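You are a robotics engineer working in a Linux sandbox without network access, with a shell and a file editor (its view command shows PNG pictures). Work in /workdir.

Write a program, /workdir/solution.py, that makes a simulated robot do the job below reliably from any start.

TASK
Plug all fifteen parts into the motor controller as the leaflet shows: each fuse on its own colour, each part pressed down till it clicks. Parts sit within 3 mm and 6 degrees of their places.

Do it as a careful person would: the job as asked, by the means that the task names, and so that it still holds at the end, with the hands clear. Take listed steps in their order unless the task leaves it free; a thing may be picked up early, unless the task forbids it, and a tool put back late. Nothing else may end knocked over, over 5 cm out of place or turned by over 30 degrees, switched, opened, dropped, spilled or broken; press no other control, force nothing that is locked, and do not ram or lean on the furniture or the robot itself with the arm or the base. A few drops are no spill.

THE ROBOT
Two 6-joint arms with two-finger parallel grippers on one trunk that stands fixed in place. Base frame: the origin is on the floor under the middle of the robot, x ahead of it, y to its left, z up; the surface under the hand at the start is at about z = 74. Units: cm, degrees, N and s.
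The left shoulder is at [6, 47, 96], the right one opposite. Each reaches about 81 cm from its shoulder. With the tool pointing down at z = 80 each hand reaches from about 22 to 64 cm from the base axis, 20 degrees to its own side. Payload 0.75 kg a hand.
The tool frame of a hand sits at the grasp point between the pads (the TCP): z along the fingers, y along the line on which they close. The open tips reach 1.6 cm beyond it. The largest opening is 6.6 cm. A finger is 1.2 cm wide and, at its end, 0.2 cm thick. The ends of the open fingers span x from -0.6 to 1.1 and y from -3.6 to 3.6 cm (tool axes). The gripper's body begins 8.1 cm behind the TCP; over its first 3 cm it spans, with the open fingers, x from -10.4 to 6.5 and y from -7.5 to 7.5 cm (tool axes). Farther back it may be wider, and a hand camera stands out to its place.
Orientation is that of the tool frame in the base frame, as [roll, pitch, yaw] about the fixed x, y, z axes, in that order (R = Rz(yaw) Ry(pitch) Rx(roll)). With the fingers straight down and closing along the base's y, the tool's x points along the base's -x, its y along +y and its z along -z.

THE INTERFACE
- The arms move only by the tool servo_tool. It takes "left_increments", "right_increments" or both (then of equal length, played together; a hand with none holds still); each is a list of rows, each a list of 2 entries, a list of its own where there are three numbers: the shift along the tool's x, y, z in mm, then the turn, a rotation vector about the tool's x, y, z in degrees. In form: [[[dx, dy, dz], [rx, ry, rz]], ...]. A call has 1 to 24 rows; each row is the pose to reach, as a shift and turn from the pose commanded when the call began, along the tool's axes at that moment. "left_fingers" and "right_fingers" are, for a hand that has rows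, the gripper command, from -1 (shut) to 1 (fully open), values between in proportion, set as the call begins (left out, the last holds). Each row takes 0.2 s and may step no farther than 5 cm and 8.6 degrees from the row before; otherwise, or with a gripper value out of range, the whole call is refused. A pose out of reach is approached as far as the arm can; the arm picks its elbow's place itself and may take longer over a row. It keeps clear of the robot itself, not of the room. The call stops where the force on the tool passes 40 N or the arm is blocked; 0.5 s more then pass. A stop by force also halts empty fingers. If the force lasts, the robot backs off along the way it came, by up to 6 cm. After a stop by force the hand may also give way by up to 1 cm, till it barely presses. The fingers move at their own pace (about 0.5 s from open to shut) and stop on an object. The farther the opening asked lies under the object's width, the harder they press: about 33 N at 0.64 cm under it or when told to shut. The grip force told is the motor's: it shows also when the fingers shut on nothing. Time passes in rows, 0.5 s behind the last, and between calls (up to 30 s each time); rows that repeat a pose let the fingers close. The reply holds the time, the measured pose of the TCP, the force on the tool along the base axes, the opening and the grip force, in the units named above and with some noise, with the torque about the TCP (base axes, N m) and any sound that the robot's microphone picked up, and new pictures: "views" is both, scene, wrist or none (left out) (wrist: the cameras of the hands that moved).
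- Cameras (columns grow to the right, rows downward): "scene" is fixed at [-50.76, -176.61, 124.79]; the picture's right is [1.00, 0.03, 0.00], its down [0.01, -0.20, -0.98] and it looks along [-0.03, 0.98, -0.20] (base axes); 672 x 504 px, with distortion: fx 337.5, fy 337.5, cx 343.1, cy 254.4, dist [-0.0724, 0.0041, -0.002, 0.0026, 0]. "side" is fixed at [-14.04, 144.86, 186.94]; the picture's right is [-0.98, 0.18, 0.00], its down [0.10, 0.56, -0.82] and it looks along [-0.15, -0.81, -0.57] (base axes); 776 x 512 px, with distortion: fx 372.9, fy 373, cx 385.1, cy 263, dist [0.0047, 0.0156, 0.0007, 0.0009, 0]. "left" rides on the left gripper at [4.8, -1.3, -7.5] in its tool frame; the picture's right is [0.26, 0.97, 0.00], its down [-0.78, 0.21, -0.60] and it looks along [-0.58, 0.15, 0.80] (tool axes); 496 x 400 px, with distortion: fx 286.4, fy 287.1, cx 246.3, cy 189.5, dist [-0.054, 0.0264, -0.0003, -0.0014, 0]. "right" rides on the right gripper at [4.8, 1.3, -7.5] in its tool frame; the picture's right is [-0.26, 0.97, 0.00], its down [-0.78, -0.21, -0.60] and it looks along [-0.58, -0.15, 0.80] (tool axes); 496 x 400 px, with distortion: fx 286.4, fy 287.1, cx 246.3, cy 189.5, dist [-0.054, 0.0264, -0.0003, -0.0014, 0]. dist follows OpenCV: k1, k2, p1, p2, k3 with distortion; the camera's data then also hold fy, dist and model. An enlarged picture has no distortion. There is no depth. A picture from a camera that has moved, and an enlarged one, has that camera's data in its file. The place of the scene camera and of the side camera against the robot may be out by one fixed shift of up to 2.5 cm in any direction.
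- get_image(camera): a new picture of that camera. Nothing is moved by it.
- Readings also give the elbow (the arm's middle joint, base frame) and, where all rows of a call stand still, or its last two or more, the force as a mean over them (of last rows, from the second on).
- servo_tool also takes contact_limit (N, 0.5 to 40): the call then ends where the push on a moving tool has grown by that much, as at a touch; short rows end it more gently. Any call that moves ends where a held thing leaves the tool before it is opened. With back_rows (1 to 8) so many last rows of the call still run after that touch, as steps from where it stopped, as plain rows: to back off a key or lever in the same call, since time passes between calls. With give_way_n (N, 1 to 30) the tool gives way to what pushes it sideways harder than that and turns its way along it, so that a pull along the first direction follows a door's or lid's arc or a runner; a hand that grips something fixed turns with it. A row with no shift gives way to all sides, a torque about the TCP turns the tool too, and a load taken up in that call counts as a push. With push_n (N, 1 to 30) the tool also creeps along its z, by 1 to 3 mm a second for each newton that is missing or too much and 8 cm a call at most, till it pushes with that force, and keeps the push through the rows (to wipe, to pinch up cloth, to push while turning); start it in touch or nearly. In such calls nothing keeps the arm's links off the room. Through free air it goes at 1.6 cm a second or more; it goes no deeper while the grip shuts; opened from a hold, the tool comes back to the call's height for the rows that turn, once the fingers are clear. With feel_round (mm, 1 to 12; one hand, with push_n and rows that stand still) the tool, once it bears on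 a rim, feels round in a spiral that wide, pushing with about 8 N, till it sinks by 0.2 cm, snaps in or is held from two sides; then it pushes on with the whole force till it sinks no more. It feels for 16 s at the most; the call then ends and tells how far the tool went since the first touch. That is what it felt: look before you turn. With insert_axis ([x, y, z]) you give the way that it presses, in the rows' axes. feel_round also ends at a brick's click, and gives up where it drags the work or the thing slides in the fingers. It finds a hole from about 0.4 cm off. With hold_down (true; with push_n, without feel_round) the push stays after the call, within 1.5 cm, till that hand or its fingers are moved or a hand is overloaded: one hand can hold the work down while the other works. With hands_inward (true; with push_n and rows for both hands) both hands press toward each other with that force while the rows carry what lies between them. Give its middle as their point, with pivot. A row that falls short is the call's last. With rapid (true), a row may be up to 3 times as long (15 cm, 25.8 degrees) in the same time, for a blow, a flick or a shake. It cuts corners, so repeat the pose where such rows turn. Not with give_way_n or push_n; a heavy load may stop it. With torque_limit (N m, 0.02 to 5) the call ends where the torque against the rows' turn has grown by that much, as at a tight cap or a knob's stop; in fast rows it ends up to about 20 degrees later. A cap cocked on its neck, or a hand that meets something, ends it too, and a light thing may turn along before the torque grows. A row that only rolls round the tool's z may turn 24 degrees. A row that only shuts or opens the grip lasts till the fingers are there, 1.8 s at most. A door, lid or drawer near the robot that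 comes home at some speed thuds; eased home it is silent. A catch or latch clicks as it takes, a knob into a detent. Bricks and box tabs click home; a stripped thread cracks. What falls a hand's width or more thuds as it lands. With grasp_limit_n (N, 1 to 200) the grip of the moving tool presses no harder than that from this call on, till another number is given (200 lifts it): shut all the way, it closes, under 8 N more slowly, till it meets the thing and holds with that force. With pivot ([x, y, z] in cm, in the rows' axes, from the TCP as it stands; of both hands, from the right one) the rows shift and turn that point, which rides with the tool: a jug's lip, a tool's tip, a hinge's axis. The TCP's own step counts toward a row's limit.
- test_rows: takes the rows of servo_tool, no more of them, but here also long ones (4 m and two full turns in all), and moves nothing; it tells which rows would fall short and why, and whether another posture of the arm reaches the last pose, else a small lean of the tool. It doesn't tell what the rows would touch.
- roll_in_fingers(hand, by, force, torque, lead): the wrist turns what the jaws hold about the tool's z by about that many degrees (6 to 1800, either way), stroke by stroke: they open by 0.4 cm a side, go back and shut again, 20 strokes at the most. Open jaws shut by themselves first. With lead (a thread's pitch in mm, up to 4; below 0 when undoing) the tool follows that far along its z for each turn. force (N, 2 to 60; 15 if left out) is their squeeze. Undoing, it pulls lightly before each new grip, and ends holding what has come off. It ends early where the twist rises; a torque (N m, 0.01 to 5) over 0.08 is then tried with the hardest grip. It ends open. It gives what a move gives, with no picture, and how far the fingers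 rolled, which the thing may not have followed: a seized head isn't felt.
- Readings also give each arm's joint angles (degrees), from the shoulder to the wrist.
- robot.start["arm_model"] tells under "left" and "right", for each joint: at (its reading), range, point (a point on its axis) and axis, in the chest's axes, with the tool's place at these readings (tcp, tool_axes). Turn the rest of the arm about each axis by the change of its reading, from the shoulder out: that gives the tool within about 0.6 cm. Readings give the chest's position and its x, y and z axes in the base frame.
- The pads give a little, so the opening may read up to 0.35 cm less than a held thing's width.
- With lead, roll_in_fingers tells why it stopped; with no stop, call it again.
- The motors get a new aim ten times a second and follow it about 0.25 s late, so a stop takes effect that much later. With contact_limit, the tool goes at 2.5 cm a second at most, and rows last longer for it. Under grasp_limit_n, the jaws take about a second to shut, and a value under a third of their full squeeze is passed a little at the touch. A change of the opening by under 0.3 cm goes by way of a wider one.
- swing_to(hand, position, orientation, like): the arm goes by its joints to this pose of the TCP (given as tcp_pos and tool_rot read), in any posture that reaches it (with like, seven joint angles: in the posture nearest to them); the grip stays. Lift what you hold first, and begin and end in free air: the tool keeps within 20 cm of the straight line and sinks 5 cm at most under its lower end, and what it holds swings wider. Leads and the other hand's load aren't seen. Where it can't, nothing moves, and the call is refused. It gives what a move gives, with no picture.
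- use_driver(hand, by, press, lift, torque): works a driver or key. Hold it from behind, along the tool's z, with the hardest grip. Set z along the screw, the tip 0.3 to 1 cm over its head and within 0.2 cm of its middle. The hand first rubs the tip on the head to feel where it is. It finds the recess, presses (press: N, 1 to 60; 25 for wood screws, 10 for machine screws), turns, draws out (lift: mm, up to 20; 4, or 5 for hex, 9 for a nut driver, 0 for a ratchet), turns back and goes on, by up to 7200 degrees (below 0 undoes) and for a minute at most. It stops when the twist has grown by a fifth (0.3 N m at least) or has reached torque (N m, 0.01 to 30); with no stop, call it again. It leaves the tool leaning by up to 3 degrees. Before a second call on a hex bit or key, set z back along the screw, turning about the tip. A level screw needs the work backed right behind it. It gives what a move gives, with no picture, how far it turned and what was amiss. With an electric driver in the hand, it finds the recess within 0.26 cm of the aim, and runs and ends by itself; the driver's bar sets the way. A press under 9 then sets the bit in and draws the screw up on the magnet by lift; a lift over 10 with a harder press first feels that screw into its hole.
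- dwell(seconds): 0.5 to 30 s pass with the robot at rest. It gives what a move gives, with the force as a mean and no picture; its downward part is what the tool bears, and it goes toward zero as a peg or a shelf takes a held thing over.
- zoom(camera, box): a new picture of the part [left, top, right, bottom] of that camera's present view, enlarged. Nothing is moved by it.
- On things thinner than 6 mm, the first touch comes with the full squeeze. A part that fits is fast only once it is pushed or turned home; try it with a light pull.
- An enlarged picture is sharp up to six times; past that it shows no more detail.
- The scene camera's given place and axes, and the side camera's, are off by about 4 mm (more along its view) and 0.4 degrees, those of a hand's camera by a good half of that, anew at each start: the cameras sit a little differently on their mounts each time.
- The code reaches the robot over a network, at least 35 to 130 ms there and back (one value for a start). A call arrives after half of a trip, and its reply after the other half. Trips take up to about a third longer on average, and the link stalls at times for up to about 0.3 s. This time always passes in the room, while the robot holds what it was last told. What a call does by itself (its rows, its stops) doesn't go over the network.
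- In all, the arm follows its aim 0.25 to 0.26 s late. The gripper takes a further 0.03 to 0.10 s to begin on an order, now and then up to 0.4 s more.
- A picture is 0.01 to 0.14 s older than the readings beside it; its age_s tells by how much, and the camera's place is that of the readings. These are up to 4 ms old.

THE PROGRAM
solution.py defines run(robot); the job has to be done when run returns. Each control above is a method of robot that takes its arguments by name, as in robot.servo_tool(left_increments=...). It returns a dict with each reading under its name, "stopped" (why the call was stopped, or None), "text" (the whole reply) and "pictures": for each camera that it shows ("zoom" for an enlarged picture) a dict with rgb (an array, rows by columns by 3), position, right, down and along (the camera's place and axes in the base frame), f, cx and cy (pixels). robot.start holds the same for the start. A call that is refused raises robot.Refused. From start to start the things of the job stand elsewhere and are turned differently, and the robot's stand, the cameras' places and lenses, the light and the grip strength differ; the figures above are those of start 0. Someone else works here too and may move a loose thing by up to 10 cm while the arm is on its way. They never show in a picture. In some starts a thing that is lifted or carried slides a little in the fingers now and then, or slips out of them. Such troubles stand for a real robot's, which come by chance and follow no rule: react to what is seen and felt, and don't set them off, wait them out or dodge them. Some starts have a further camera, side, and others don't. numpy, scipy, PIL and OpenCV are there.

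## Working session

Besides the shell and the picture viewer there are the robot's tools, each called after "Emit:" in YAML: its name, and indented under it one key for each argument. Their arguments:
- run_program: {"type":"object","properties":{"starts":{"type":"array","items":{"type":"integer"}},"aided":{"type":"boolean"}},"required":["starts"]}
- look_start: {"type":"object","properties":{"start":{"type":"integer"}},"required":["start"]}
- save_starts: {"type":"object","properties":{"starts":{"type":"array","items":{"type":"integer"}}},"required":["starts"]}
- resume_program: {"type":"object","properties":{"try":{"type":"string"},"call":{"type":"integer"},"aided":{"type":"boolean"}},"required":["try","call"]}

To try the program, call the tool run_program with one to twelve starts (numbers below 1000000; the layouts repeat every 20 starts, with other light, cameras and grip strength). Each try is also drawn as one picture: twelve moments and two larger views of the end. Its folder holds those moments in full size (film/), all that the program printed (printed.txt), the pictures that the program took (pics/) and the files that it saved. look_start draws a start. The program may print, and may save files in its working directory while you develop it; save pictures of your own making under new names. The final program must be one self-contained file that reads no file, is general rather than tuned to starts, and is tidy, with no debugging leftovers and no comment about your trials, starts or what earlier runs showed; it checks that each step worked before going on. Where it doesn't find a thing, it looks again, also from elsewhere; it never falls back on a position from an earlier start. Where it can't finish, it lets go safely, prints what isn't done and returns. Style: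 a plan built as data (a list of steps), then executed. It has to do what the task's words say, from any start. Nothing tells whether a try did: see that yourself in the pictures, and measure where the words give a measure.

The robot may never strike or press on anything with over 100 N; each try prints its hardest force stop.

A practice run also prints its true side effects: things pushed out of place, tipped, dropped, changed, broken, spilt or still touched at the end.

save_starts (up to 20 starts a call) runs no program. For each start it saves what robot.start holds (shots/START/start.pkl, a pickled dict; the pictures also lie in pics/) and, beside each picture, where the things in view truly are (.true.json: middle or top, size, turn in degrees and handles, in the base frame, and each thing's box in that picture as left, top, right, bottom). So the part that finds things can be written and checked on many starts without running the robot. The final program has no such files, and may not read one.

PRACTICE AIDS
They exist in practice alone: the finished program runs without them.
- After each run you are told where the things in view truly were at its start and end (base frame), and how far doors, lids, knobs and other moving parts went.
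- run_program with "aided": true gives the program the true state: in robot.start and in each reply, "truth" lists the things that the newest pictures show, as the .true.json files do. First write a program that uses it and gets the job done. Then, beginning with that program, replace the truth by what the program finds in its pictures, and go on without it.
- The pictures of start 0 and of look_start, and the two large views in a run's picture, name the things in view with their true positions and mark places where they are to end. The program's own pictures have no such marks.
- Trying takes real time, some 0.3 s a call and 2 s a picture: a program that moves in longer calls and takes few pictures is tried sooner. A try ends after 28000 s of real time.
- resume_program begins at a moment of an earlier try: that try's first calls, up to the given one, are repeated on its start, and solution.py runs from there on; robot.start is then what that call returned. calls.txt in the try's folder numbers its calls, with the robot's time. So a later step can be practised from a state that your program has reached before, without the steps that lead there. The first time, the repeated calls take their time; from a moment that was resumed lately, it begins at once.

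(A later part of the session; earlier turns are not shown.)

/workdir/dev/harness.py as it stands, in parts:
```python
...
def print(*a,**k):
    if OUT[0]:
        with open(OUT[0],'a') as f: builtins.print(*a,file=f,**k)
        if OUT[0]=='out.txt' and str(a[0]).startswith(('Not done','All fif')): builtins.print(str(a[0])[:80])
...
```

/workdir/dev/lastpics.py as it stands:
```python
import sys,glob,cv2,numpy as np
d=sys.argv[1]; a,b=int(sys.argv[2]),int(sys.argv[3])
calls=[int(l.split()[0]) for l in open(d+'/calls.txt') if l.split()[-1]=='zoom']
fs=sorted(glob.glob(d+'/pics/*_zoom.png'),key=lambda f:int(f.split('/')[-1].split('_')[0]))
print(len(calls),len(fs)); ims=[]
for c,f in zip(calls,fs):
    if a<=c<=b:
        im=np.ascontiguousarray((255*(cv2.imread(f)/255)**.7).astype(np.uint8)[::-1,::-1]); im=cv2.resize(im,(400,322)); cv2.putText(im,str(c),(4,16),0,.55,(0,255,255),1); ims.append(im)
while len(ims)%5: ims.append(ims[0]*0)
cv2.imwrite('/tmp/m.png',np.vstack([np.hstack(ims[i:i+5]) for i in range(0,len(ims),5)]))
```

View /tmp/c106.png

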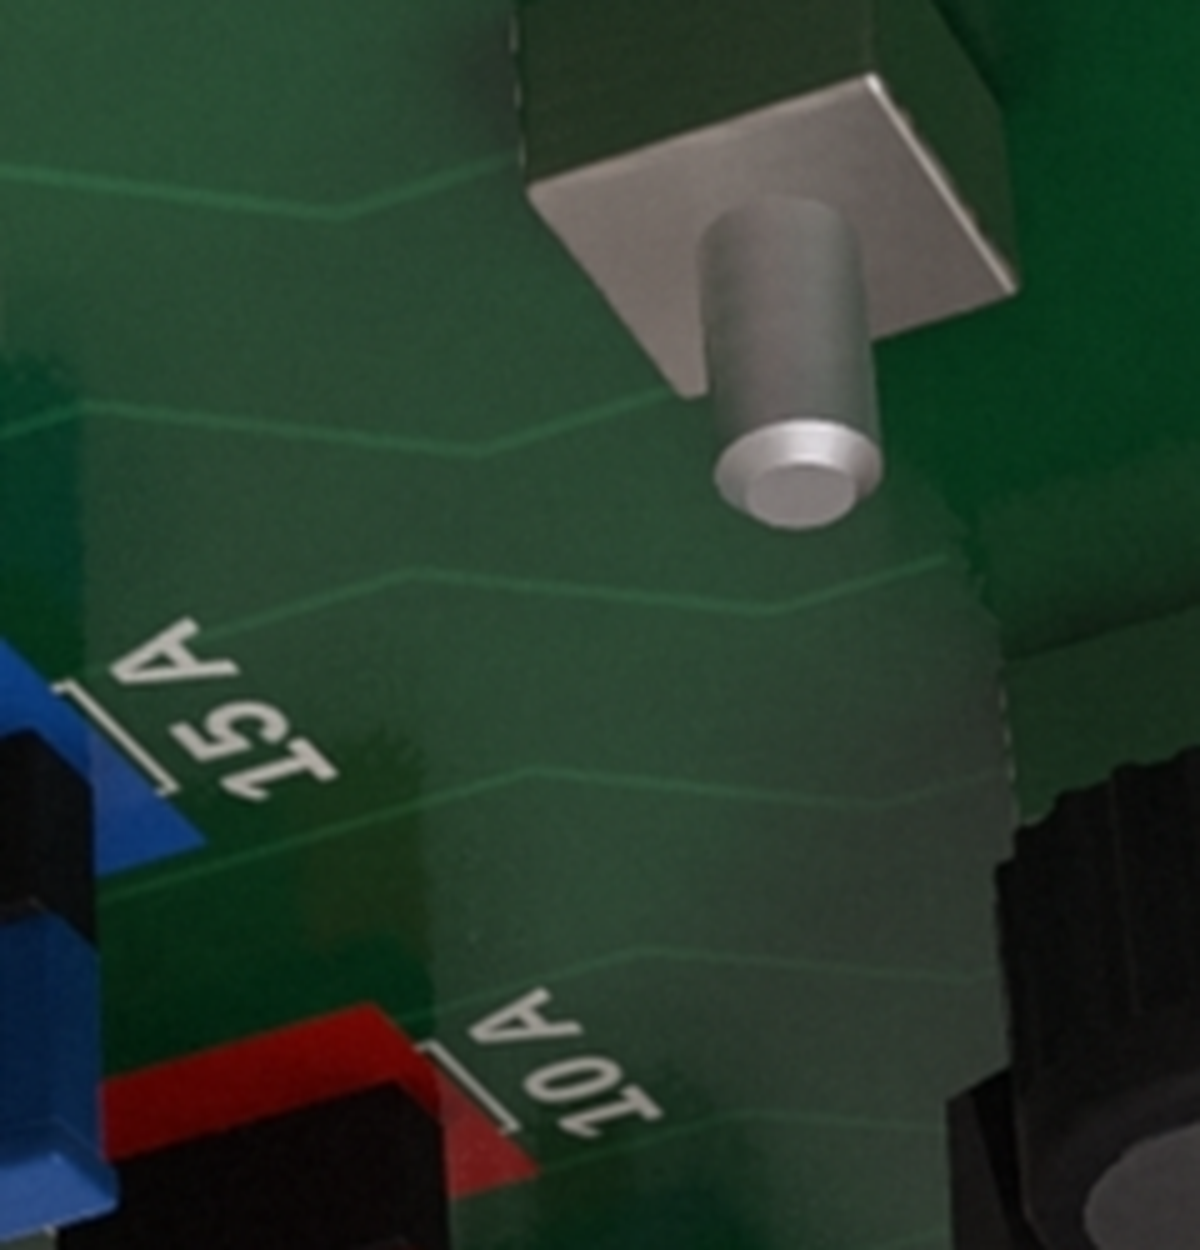

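```bash
cd /workdir && python3 dev/lastpics.py runs/057_start106 812 872 && cp /tmp/m.png /tmp/m_a.png && python3 dev/lastpics.py runs/057_start100 60 128 && cp /tmp/m.png /tmp/m_b.png; python3 -c "
from PIL import Image
for n in 'ab': print(Image.open('/tmp/m_%s.png'%n).size)"
```

```text
371 371
408 408
(2000, 1932)
(2000, 2254)
```

View /tmp/m_a.png

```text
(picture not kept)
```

View /tmp/m_b.png

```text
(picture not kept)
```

```bash
cd /workdir && python3 dev/lastpics.py runs/057_start100 128 175 && python3 -c "
from PIL import Image
im=Image.open('/tmp/m.png'); print(im.size); im.resize((1500,int(im.size[1]*.75))).save('/tmp/m_b.png')"
```

```text
408 408
(2000, 966)
```

View /tmp/m_b.png

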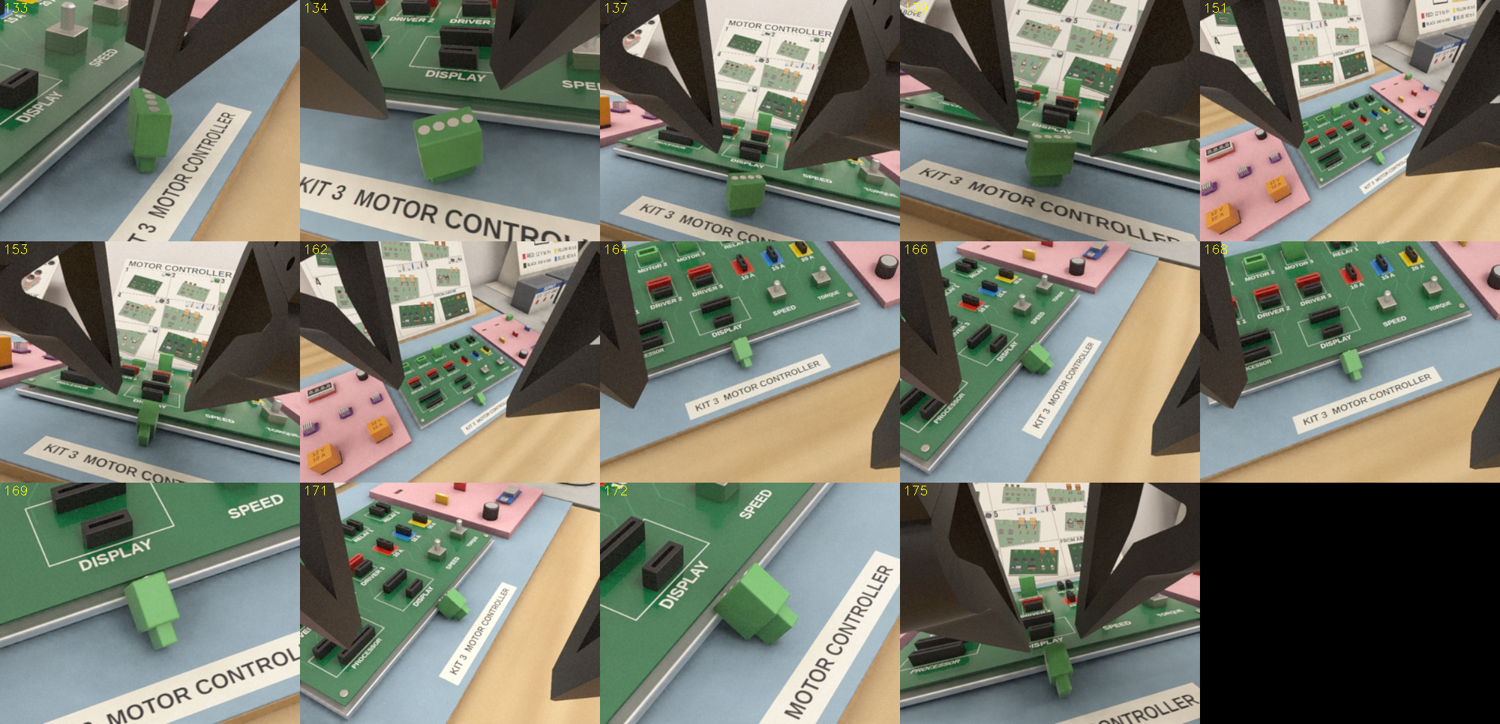

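Emit:
run_program:
  starts: [110,111,112,113,114,115,121,129]

```text
start 110: the program ran to its end; ended at 1052 s after 877 calls; force stops 0; side effects: none; picture: runs/058_start110/film.png
truly, at the start (base frame, cm): processor module middle [49.0, -24.3, 76.1], turned -90.0 degrees; display module middle [63.0, 24.5, 76.2], turned -90.0 degrees; driver module middle [56.0, 26.9, 76.4], turned -90.0 degrees; driver module middle [56.0, 21.6, 76.4], turned -90.0 degrees; driver module middle [56.0, 16.3, 76.4], turned -90.0 degrees; plug-in relay middle [49.0, 25.0, 77.3], turned -90.0 degrees; plug-in relay middle [49.0, 17.5, 77.3], turned -90.0 degrees; encoder knob middle [63.0, 17.0, 76.8], turned -90.0 degrees; encoder knob middle [49.0, -17.3, 76.8], turned -90.0 degrees; red patch lead middle [44.8, -58.8, 74.3]; red patch plug middle [54.9, -63.3, 74.6], turned -90.0 degrees; controller main board middle [55.0, -0.5, 76.7], turned -90.0 degrees; small black lid middle [46.8, 35.4, 75.8], turned -90.0 degrees; controller kit board middle [56.0, -0.5, 75.0], turned -90.0 degrees; black patch lead middle [44.8, -44.3, 74.3]; small black lid middle [58.5, 35.6, 75.8], turned -90.0 degrees
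truly, at the end (base frame, cm): processor module middle [49.5, 8.1, 77.5], turned -90.0 degrees; display module middle [49.4, 0.6, 77.6], turned -91.0 degrees; driver module middle [54.7, 9.0, 77.7], turned -91.0 degrees; driver module middle [54.6, 4.8, 77.7], turned -90.0 degrees; driver module middle [54.6, 0.5, 77.7], turned -91.0 degrees; terminal plug middle [60.0, 0.5, 77.8], turned -91.0 degrees; terminal plug middle [60.0, 4.7, 77.8], turned -91.0 degrees; terminal plug middle [60.1, 8.9, 77.8], turned -91.0 degrees; plug-in relay middle [59.9, -4.7, 78.6], turned -90.0 degrees; plug-in relay middle [59.8, -9.9, 78.6], turned -91.0 degrees; red fuse middle [54.7, -3.9, 77.5], turned -91.0 degrees; blue fuse middle [54.7, -7.3, 77.5], turned -91.0 degrees; yellow fuse middle [54.6, -10.7, 77.6], turned -91.0 degrees; encoder knob middle [49.3, -5.2, 78.1], turned -91.0 degrees; encoder knob middle [49.3, -10.0, 78.1], turned -90.0 degrees; small black lid middle [46.8, 35.4, 75.8], turned -90.0 degrees
While trying to plug a relay into RELAY 1: the relay is not where it was
All fifteen parts have clicked home.

start 111: the program ran to its end; ended at 983 s after 844 calls; force stops 0; side effects: none; picture: runs/058_start111/film.png
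truly, at the start (base frame, cm): processor module middle [49.0, -24.3, 76.1], turned -90.0 degrees; display module middle [63.0, 24.5, 76.2], turned -90.0 degrees; driver module middle [56.0, 26.9, 76.4], turned -90.0 degrees; driver module middle [56.0, 21.6, 76.4], turned -90.0 degrees; driver module middle [56.0, 16.3, 76.4], turned -90.0 degrees; terminal plug middle [63.0, -17.3, 76.5], turned -90.0 degrees; terminal plug middle [63.0, -22.6, 76.5], turned -90.0 degrees; terminal plug middle [63.0, -27.9, 76.5], turned -90.0 degrees; plug-in relay middle [49.0, 25.0, 77.3], turned -90.0 degrees; plug-in relay middle [49.0, 17.5, 77.3], turned -90.0 degrees; red fuse middle [56.0, -22.6, 76.2], turned -90.0 degrees; blue fuse middle [56.0, -27.9, 76.2], turned -90.0 degrees; yellow fuse middle [56.0, -17.3, 76.2], turned -90.0 degrees; encoder knob middle [63.0, 17.0, 76.8], turned -90.0 degrees; encoder knob middle [49.0, -17.3, 76.8], turned -90.0 degrees; cup carrier middle [52.5, 59.5, 76.9], turned -90.0 degrees
truly, at the end (base frame, cm): processor module middle [49.5, 7.8, 77.5], turned -90.0 degrees; display module middle [49.5, 0.3, 77.5], turned -90.0 degrees; driver module middle [54.7, 8.7, 77.7], turned -90.0 degrees; driver module middle [54.7, 4.5, 77.7], turned -90.0 degrees; driver module middle [54.7, 0.3, 77.7], turned -90.0 degrees; terminal plug middle [60.1, 0.3, 77.8], turned -90.0 degrees; terminal plug middle [60.1, 4.5, 77.8], turned -90.0 degrees; terminal plug middle [60.1, 8.7, 77.8], turned -90.0 degrees; plug-in relay middle [60.1, -4.9, 78.7], turned -90.0 degrees; plug-in relay middle [60.0, -10.1, 78.6], turned -90.0 degrees; red fuse middle [54.8, -4.1, 77.6], turned -90.0 degrees; blue fuse middle [54.8, -7.5, 77.6], turned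 -90.0 degrees; yellow fuse middle [54.8, -10.9, 77.6], turned -90.0 degrees; encoder knob middle [49.5, -5.5, 78.1], turned -90.0 degrees; encoder knob middle [49.5, -10.3, 78.1], turned -91.0 degrees; small black lid middle [46.8, 35.4, 75.8], turned -90.0 degrees
All fifteen parts have clicked home.

start 112: the program ran to its end; ended at 1164 s after 928 calls; force stops 0; side effects: none; picture: runs/058_start112/film.png
truly, at the start (base frame, cm): processor module middle [49.0, -24.2, 76.1], turned -90.0 degrees; display module middle [63.0, 24.5, 76.2], turned -90.0 degrees; driver module middle [56.0, 26.9, 76.4], turned -90.0 degrees; driver module middle [56.0, 21.6, 76.4], turned -90.0 degrees; driver module middle [56.0, 16.3, 76.4], turned -90.0 degrees; terminal plug middle [63.0, -17.3, 76.5], turned -90.0 degrees; terminal plug middle [63.0, -22.6, 76.5], turned -90.0 degrees; terminal plug middle [63.0, -27.9, 76.5], turned -90.0 degrees; plug-in relay middle [49.0, 25.0, 77.3], turned -90.0 degrees; plug-in relay middle [49.0, 17.5, 77.3], turned -90.0 degrees; encoder knob middle [63.0, 17.0, 76.8], turned -90.0 degrees; encoder knob middle [49.0, -17.3, 76.8], turned -90.0 degrees; red patch lead middle [44.9, -58.8, 74.3]; controller main board middle [55.0, -0.5, 76.7], turned -90.0 degrees; small black lid middle [46.8, 35.4, 75.8], turned -90.0 degrees; controller kit board middle [56.0, -0.5, 75.0], turned -90.0 degrees
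truly, at the end (base frame, cm): processor module middle [49.4, 8.0, 77.5], turned -90.0 degrees; display module middle [49.4, 0.6, 77.5], turned -89.0 degrees; driver module middle [54.6, 9.0, 77.7], turned -90.0 degrees; driver module middle [54.6, 4.8, 77.7], turned -90.0 degrees; driver module middle [54.6, 0.6, 77.7], turned -90.0 degrees; terminal plug middle [60.0, 0.6, 77.8], turned -90.0 degrees; terminal plug middle [60.0, 4.8, 77.8], turned -90.0 degrees; terminal plug middle [60.0, 9.0, 77.8], turned -91.0 degrees; plug-in relay middle [60.0, -4.6, 78.6], turned -89.0 degrees; plug-in relay middle [60.0, -9.8, 78.6], turned -90.0 degrees; blue fuse middle [54.8, -7.2, 77.5], turned -90.0 degrees; yellow fuse middle [54.8, -10.6, 77.5], turned -90.0 degrees; encoder knob middle [49.4, -5.2, 78.1], turned -90.0 degrees; encoder knob middle [49.4, -10.0, 78.1], turned -90.0 degrees; small black lid middle [46.8, 35.4, 75.8], turned -90.0 degrees; small black lid middle [58.5, 35.6, 75.8], turned -90.0 degrees
All fifteen parts have clicked home.

start 113: the program ran to its end; ended at 968 s after 831 calls; force stops 0; side effects: none; picture: runs/058_start113/film.png
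truly, at the start (base frame, cm): processor module middle [49.0, -24.3, 76.1], turned -90.0 degrees; display module middle [63.0, 24.5, 76.2], turned -90.0 degrees; driver module middle [56.0, 26.9, 76.4], turned -90.0 degrees; driver module middle [56.0, 21.6, 76.4], turned -90.0 degrees; driver module middle [56.0, 16.3, 76.4], turned -90.0 degrees; terminal plug middle [63.0, -17.3, 76.5], turned -90.0 degrees; terminal plug middle [63.0, -22.6, 76.5], turned -90.0 degrees; terminal plug middle [63.0, -27.9, 76.5], turned -90.0 degrees; plug-in relay middle [49.0, 25.0, 77.3], turned -90.0 degrees; plug-in relay middle [49.0, 17.5, 77.3], turned -90.0 degrees; red fuse middle [56.0, -22.6, 76.2], turned -90.0 degrees; blue fuse middle [56.0, -27.9, 76.2], turned -90.0 degrees; yellow fuse middle [56.0, -17.3, 76.2], turned -90.0 degrees; encoder knob middle [63.0, 17.0, 76.8], turned -90.0 degrees; encoder knob middle [49.0, -17.3, 76.8], turned -90.0 degrees; cup carrier middle [52.5, 59.5, 76.9], turned -90.0 degrees
truly, at the end (base frame, cm): processor module middle [49.6, 7.9, 77.5], turned -91.0 degrees; display module middle [49.5, 0.5, 77.5], turned -91.0 degrees; driver module middle [54.8, 8.8, 77.7], turned -91.0 degrees; driver module middle [54.8, 4.6, 77.7], turned -91.0 degrees; driver module middle [54.7, 0.4, 77.7], turned -91.0 degrees; terminal plug middle [60.1, 0.3, 77.8], turned -90.0 degrees; terminal plug middle [60.2, 4.6, 77.8], turned -91.0 degrees; terminal plug middle [60.2, 8.8, 77.8], turned -91.0 degrees; plug-in relay middle [60.0, -4.8, 78.6], turned -91.0 degrees; plug-in relay middle [60.0, -10.0, 78.6], turned -91.0 degrees; red fuse middle [54.8, -4.0, 77.6], turned -91.0 degrees; blue fuse middle [54.8, -7.4, 77.6], turned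 -91.0 degrees; yellow fuse middle [54.7, -10.8, 77.6], turned -91.0 degrees; encoder knob middle [49.4, -5.3, 78.1], turned -93.0 degrees; encoder knob middle [49.4, -10.1, 78.1], turned -91.0 degrees; small black lid middle [46.8, 35.4, 75.8], turned -90.0 degrees
All fifteen parts have clicked home.

start 114: the program ran to its end; ended at 956 s after 819 calls; force stops 0; side effects: none; picture: runs/058_start114/film.png
truly, at the start (base frame, cm): processor module middle [49.0, -24.3, 76.1], turned -90.0 degrees; display module middle [63.0, 24.5, 76.2], turned -90.0 degrees; driver module middle [56.0, 26.9, 76.4], turned -90.0 degrees; driver module middle [56.0, 21.6, 76.4], turned -90.0 degrees; driver module middle [56.0, 16.3, 76.4], turned -90.0 degrees; terminal plug middle [63.0, -17.3, 76.5], turned -90.0 degrees; terminal plug middle [63.0, -22.6, 76.5], turned -90.0 degrees; terminal plug middle [63.0, -27.9, 76.5], turned -90.0 degrees; plug-in relay middle [49.0, 25.0, 77.3], turned -90.0 degrees; plug-in relay middle [49.0, 17.5, 77.3], turned -90.0 degrees; red fuse middle [56.0, -22.6, 76.2], turned -90.0 degrees; blue fuse middle [56.0, -27.9, 76.2], turned -90.0 degrees; yellow fuse middle [56.0, -17.3, 76.2], turned -90.0 degrees; encoder knob middle [63.0, 17.0, 76.8], turned -90.0 degrees; encoder knob middle [49.0, -17.3, 76.8], turned -90.0 degrees; controller main board middle [55.0, -0.5, 76.7], turned -90.0 degrees
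truly, at the end (base frame, cm): processor module middle [49.7, 8.0, 77.5], turned -91.0 degrees; display module middle [49.6, 0.5, 77.5], turned -90.0 degrees; driver module middle [54.9, 8.9, 77.7], turned -91.0 degrees; driver module middle [54.8, 4.7, 77.7], turned -91.0 degrees; driver module middle [54.8, 0.5, 77.7], turned -91.0 degrees; terminal plug middle [60.2, 0.4, 77.8], turned -91.0 degrees; terminal plug middle [60.2, 4.6, 77.8], turned -91.0 degrees; terminal plug middle [60.3, 8.8, 77.8], turned -91.0 degrees; plug-in relay middle [60.1, -4.8, 78.6], turned -91.0 degrees; plug-in relay middle [60.0, -10.0, 78.6], turned -91.0 degrees; red fuse middle [54.9, -3.9, 77.6], turned -91.0 degrees; blue fuse middle [54.8, -7.3, 77.6], turned -91.0 degrees; yellow fuse middle [54.7, -10.7, 77.6], turned -91.0 degrees; encoder knob middle [49.5, -5.3, 78.1], turned -91.0 degrees; encoder knob middle [49.4, -10.1, 78.1], turned -92.0 degrees; small black lid middle [46.8, 35.4, 75.8], turned -90.0 degrees
All fifteen parts have clicked home.

start 115: the program ran to its end; ended at 959 s after 827 calls; force stops 0; side effects: none; picture: runs/058_start115/film.png
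truly, at the start (base frame, cm): processor module middle [49.0, -24.3, 76.1], turned -90.0 degrees; display module middle [63.0, 24.5, 76.2], turned -90.0 degrees; driver module middle [56.0, 21.6, 76.4], turned -90.0 degrees; driver module middle [56.0, 16.3, 76.4], turned -90.0 degrees; terminal plug middle [63.0, -17.3, 76.5], turned -90.0 degrees; terminal plug middle [63.0, -22.6, 76.5], turned -90.0 degrees; terminal plug middle [63.0, -27.9, 76.5], turned -90.0 degrees; plug-in relay middle [49.0, 25.0, 77.3], turned -90.0 degrees; plug-in relay middle [49.0, 17.5, 77.3], turned -90.0 degrees; red fuse middle [56.0, -22.6, 76.2], turned -90.0 degrees; blue fuse middle [56.0, -27.9, 76.2], turned -90.0 degrees; yellow fuse middle [56.0, -17.3, 76.2], turned -90.0 degrees; encoder knob middle [63.0, 17.0, 76.8], turned -90.0 degrees; encoder knob middle [49.0, -17.3, 76.8], turned -90.0 degrees; cup carrier middle [52.5, 59.5, 76.9], turned -90.0 degrees; red patch lead middle [44.8, -58.8, 74.3]
truly, at the end (base frame, cm): processor module middle [49.5, 7.9, 77.5], turned -90.0 degrees; display module middle [49.5, 0.5, 77.5], turned -90.0 degrees; driver module middle [54.7, 8.9, 77.7], turned -90.0 degrees; driver module middle [54.7, 4.7, 77.7], turned -90.0 degrees; driver module middle [54.7, 0.4, 77.7], turned -90.0 degrees; terminal plug middle [60.1, 0.4, 77.8], turned -90.0 degrees; terminal plug middle [60.1, 4.6, 77.8], turned -90.0 degrees; terminal plug middle [60.1, 8.8, 77.8], turned -90.0 degrees; plug-in relay middle [60.1, -4.8, 78.6], turned -89.0 degrees; plug-in relay middle [60.1, -10.0, 78.6], turned -90.0 degrees; red fuse middle [54.8, -4.0, 77.5], turned -90.0 degrees; blue fuse middle [54.8, -7.4, 77.6], turned -90.0 degrees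; yellow fuse middle [54.8, -10.8, 77.6], turned -90.0 degrees; encoder knob middle [49.5, -5.4, 78.1], turned -89.0 degrees; encoder knob middle [49.5, -10.2, 78.1], turned -90.0 degrees; small black lid middle [46.8, 35.4, 75.8], turned -90.0 degrees
All fifteen parts have clicked home.

start 121: the program ran to its end; ended at 1069 s after 877 calls; force stops 0; side effects: none; picture: runs/058_start121/film.png
truly, at the start (base frame, cm): processor module middle [49.0, -24.2, 76.1], turned -90.0 degrees; display module middle [63.0, 24.5, 76.2], turned -90.0 degrees; driver module middle [56.0, 26.9, 76.4], turned -90.0 degrees; driver module middle [56.0, 21.6, 76.4], turned -90.0 degrees; driver module middle [56.0, 16.3, 76.4], turned -90.0 degrees; terminal plug middle [63.0, -17.3, 76.5], turned -90.0 degrees; terminal plug middle [63.0, -22.6, 76.5], turned -90.0 degrees; terminal plug middle [63.0, -27.9, 76.5], turned -90.0 degrees; plug-in relay middle [49.0, 25.0, 77.3], turned -90.0 degrees; plug-in relay middle [49.0, 17.5, 77.3], turned -90.0 degrees; red fuse middle [56.0, -22.6, 76.2], turned -90.0 degrees; blue fuse middle [56.0, -27.9, 76.2], turned -90.0 degrees; yellow fuse middle [56.0, -17.3, 76.2], turned -90.0 degrees; encoder knob middle [63.0, 17.0, 76.8], turned -90.0 degrees; encoder knob middle [49.0, -17.3, 76.8], turned -90.0 degrees; cup carrier middle [52.5, 59.5, 76.9], turned -90.0 degrees
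truly, at the end (base frame, cm): processor module middle [49.6, 7.9, 77.5], turned -90.0 degrees; display module middle [49.6, 0.5, 77.5], turned -89.0 degrees; driver module middle [54.8, 8.9, 77.7], turned -90.0 degrees; driver module middle [54.8, 4.7, 77.7], turned -90.0 degrees; driver module middle [54.8, 0.5, 77.7], turned -90.0 degrees; terminal plug middle [60.2, 0.4, 77.8], turned -90.0 degrees; terminal plug middle [60.2, 4.7, 77.8], turned -90.0 degrees; terminal plug middle [60.2, 8.9, 77.8], turned -90.0 degrees; plug-in relay middle [60.2, -4.7, 78.6], turned -90.0 degrees; plug-in relay middle [60.2, -9.9, 78.6], turned -90.0 degrees; red fuse middle [55.0, -3.9, 77.5], turned -90.0 degrees; blue fuse middle [55.0, -7.3, 77.5], turned -90.0 degrees; yellow fuse middle [55.0, -10.7, 77.5], turned -90.0 degrees; encoder knob middle [49.6, -5.3, 78.1], turned -90.0 degrees; encoder knob middle [49.6, -10.1, 78.1], turned -91.0 degrees; small black lid middle [46.8, 35.4, 75.8], turned -90.0 degrees
While trying to plug a relay into RELAY 1: the relay is not where it was
All fifteen parts have clicked home.

start 129: the program ran to its end; ended at 1527 s after 1381 calls; force stops 0; side effects: none; picture: runs/058_start129/film.png
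truly, at the start (base frame, cm): processor module middle [49.0, -24.3, 76.1], turned -90.0 degrees; display module middle [63.0, 24.5, 76.2], turned -90.0 degrees; driver module middle [56.0, 26.9, 76.4], turned -90.0 degrees; driver module middle [56.0, 21.6, 76.4], turned -90.0 degrees; driver module middle [56.0, 16.3, 76.4], turned -90.0 degrees; terminal plug middle [63.0, -17.3, 76.5], turned -90.0 degrees; terminal plug middle [63.0, -22.6, 76.5], turned -90.0 degrees; terminal plug middle [63.0, -27.9, 76.5], turned -90.0 degrees; plug-in relay middle [49.0, 25.0, 77.3], turned -90.0 degrees; plug-in relay middle [49.0, 17.5, 77.3], turned -90.0 degrees; red fuse middle [56.0, -22.6, 76.2], turned -90.0 degrees; blue fuse middle [56.0, -27.9, 76.2], turned -90.0 degrees; yellow fuse middle [56.0, -17.3, 76.2], turned -90.0 degrees; encoder knob middle [63.0, 17.0, 76.8], turned -90.0 degrees; encoder knob middle [49.0, -17.3, 76.8], turned -90.0 degrees; controller main board middle [55.0, -0.5, 76.7], turned -90.0 degrees
truly, at the end (base frame, cm): processor module middle [49.5, 8.0, 77.4], turned -91.0 degrees; display module middle [49.4, 0.6, 77.5], turned -91.0 degrees; driver module middle [54.7, 8.9, 77.7], turned -91.0 degrees; driver module middle [54.6, 4.7, 77.7], turned -91.0 degrees; driver module middle [54.6, 0.5, 77.7], turned -91.0 degrees; terminal plug middle [60.0, 0.5, 77.8], turned -91.0 degrees; terminal plug middle [60.0, 4.7, 77.8], turned -91.0 degrees; plug-in relay middle [59.9, -4.7, 78.6], turned -91.0 degrees; plug-in relay middle [59.8, -9.9, 78.7], turned -91.0 degrees; blue fuse middle [54.7, -7.3, 77.5], turned -91.0 degrees; yellow fuse middle [54.7, -10.7, 77.6], turned -91.0 degrees; encoder knob middle [49.4, -5.2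, 78.1], turned -90.0 degrees; encoder knob middle [49.3, -10.0, 78.1], turned -91.0 degrees; small black lid middle [46.8, 35.4, 75.8], turned -90.0 degrees; small black lid middle [58.5, 35.6, 75.8], turned -90.0 degrees; small black lid middle [47.5, 44.7, 75.8], turned -90.0 degrees
While trying to plug a processor into PROCESSOR: no part sits right in PROCESSOR yet
While trying to plug a processor into PROCESSOR: no part sits right in PROCESSOR yet
While trying to plug a processor into PROCESSOR: no part sits right in PROCESSOR yet
All fifteen parts have clicked home.
```

```bash
cd /workdir && python3 dev/lastpics.py runs/058_start112 912 928 && cp /tmp/m.png /tmp/m_a.png && python3 dev/lastpics.py runs/058_start129 1362 1381 && cp /tmp/m.png /tmp/m_b.png; grep swing_to runs/058_start129/calls.txt; sed -n 1,400p src/h_plan.py | grep -n "def \|PLAN" 
```

```text
400 400
588 588
2 2.8 s swing_to
4 5.3 s swing_to
843 939.2 s swing_to
844 940.0 s swing_to
1014 1115.7 s swing_to
1015 1116.4 s swing_to
1207 1333.2 s swing_to
1208 1333.9 s swing_to
15:PLAN = ([Step("raise the hands", Worker.free_hands)]
25:def attempt(worker, step):
40:def run(robot):
41:    worker, steps = Worker(robot), list(PLAN)
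```

View /tmp/m_a.png

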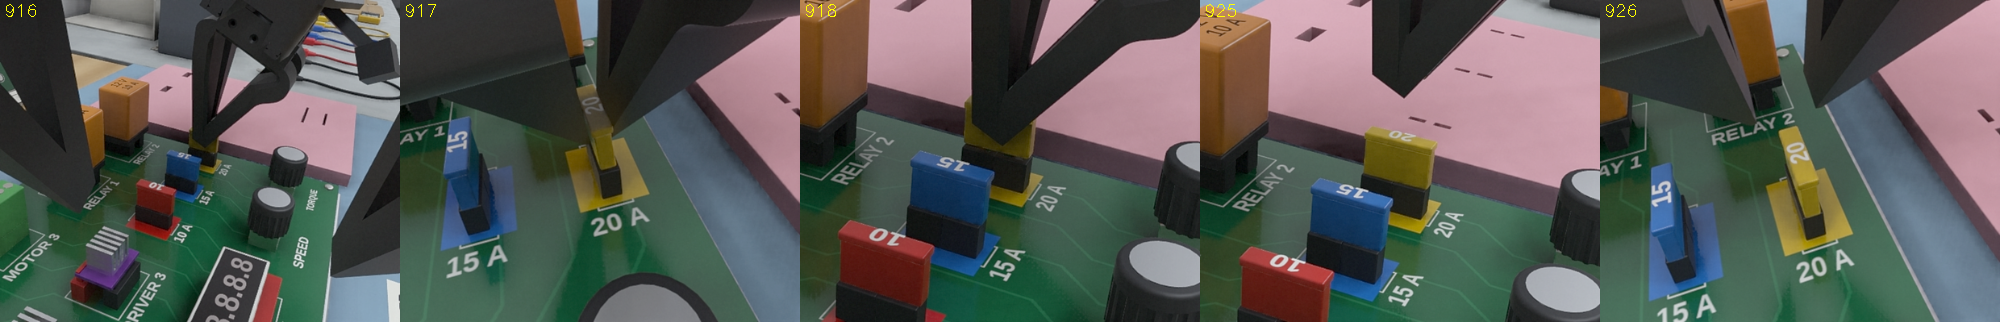

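View /tmp/m_b.png

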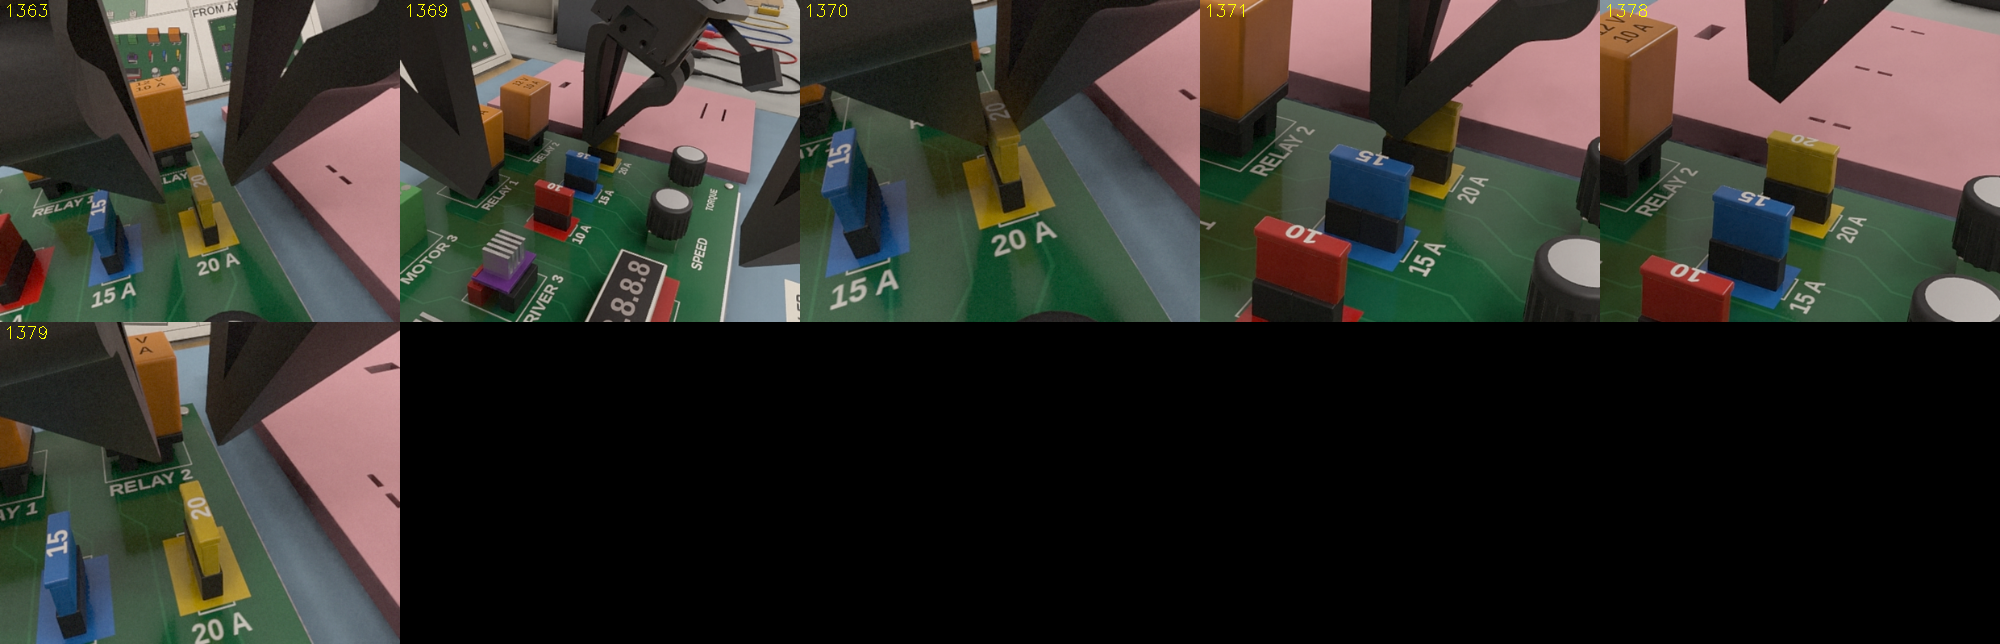

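```bash
cd /workdir && python3 dev/lastpics.py runs/058_start129 1342 1361 && cp /tmp/m.png /tmp/m_a.png && python3 - <<'E'
import glob,cv2,numpy as np
d='runs/058_start129'
calls=[int(l.split()[0]) for l in open(d+'/calls.txt') if l.split()[-1]=='zoom']
fs=sorted(glob.glob(d+'/pics/*_zoom.png'),key=lambda f:int(f.split('/')[-1].split('_')[0]))
sel=[(c,f) for c,f in zip(calls,fs) if 660<=c<=1250]
idx=[]
for i in np.linspace(0,len(sel)-2,15).astype(int): idx+= [i,i+1]
ims=[]
for i in idx:
    c,f=sel[i]
    im=np.ascontiguousarray((255*(cv2.imread(f)/255)**.7).astype(np.uint8)[::-1,::-1]); im=cv2.resize(im,(330,266)); cv2.putText(im,str(c),(4,16),0,.55,(0,255,255),1); ims.append(im)
cv2.imwrite('/tmp/m_b.png',np.vstack([np.hstack(ims[i:i+6]) for i in range(0,30,6)]))
E
cat src/h_plan.py
```

```text
588 588


# ---------------------------------------------------------------------------
# The plan
# ---------------------------------------------------------------------------

@dataclass
class Step:
    what: str
    skill: object
    arguments: tuple = ()
    tries: int = 2


PLAN = ([Step("raise the hands", Worker.free_hands)]
        + [Step(f"find the board with the {side} hand", Worker.find_kit, (side,)) for side in ("left", "right")]
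        + [Step("find the parts", Worker.find_parts)]
        + [Step(f"plug a {socket.kind.name} into {name}", Worker.plug_in, (name,), tries=10)
           for name, socket in SOCKETS.items()]
        + [Step("look over the board", Worker.look_over_board),
           Step("attend to the parts in doubt", Worker.clear_doubts, tries=10)])
LAST_STEP = Step("take the hands clear", Worker.withdraw, tries=3)


def attempt(worker, step):
    """Carry out a step, recovering from troubles. Tells whether it worked."""
    for _ in range(step.tries):
        try:
            if worker.troubled:
                worker.recover()
                worker.troubled = False
            step.skill(worker, *step.arguments)
            return True
        except (Trouble, cv2.error, np.linalg.LinAlgError) as trouble:
            print(f"While trying to {step.what}: {trouble}")
            worker.troubled = True
    return False


def run(robot):
    worker, steps = Worker(robot), list(PLAN)
    while steps and attempt(worker, steps[0]):
        steps.pop(0)
    if not attempt(worker, LAST_STEP):
        steps.append(LAST_STEP)
    print("Not done: " + "; ".join(step.what for step in steps) if steps else "All fifteen parts have clicked home.")
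```

View /tmp/m_a.png

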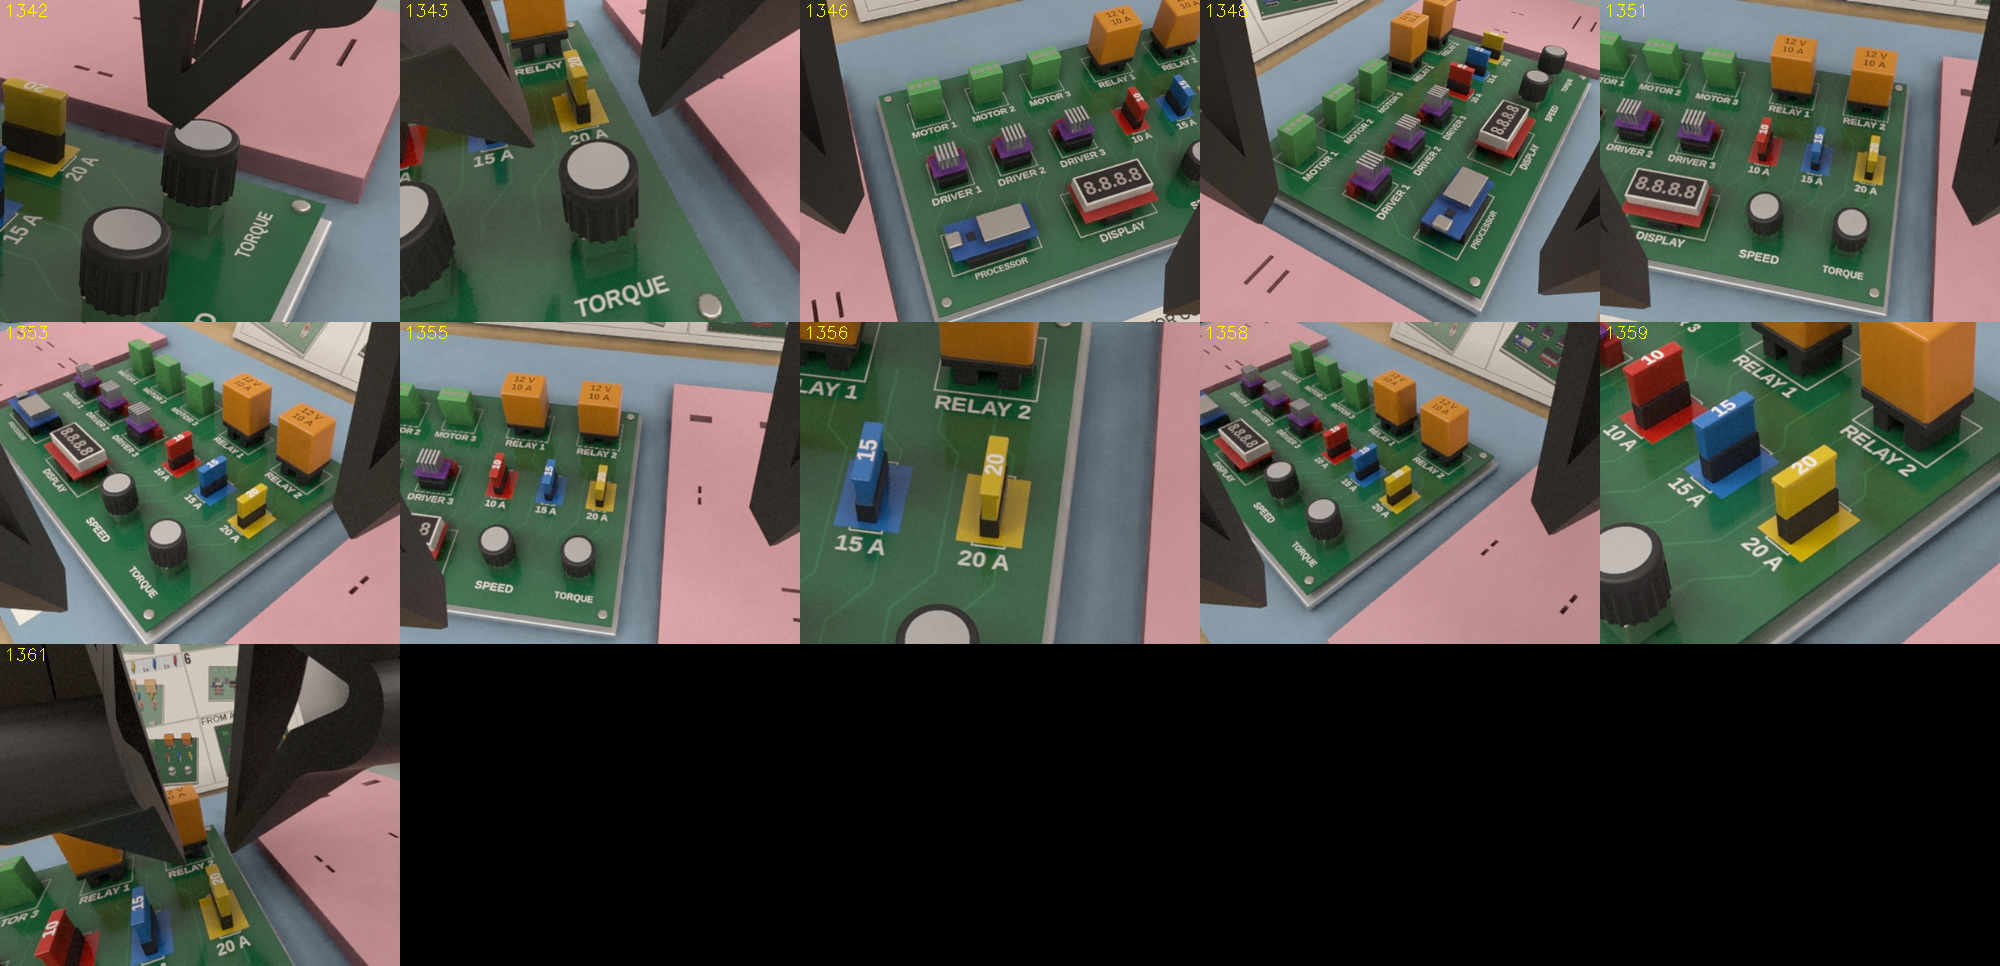

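View /tmp/m_b.png

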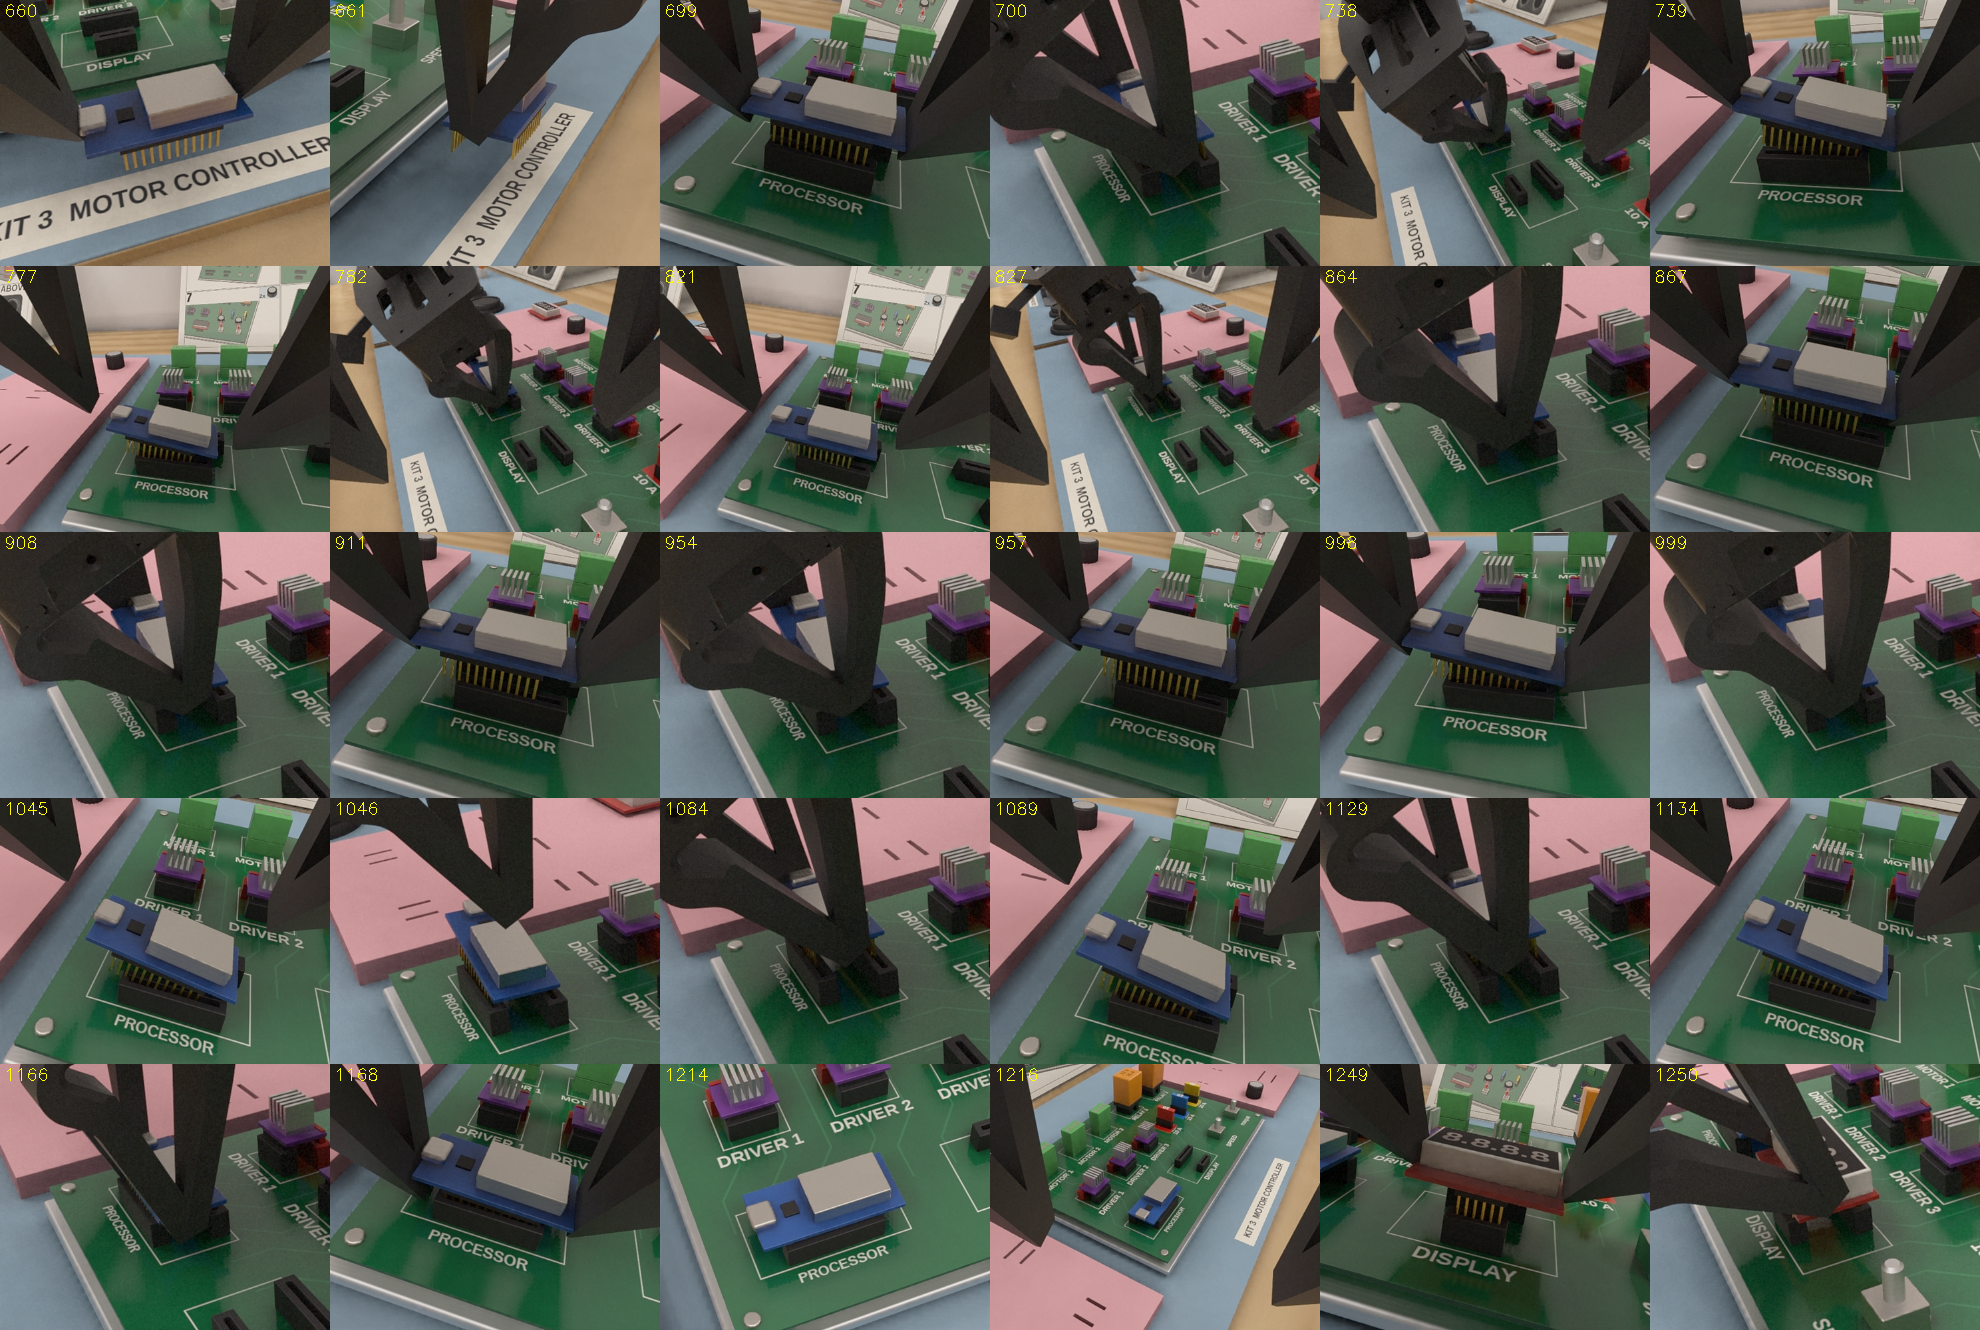

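```bash
cd /workdir && cmp solution.py runs/058_start129/solution.py && cmp solution.py runs/057_start106/solution.py && echo "identical to the tested file" && python3 -m py_compile solution.py && grep -n "open(\|pickle\|truth\|imwrite\|np.load" solution.py; grep -n "^import\|^from" solution.py
```

```text
identical to the tested file
9:from contextlib import suppress
10:from copy import copy, deepcopy
11:from dataclasses import dataclass
13:import cv2
14:import numpy as np
15:from scipy.spatial.transform import Rotation
```

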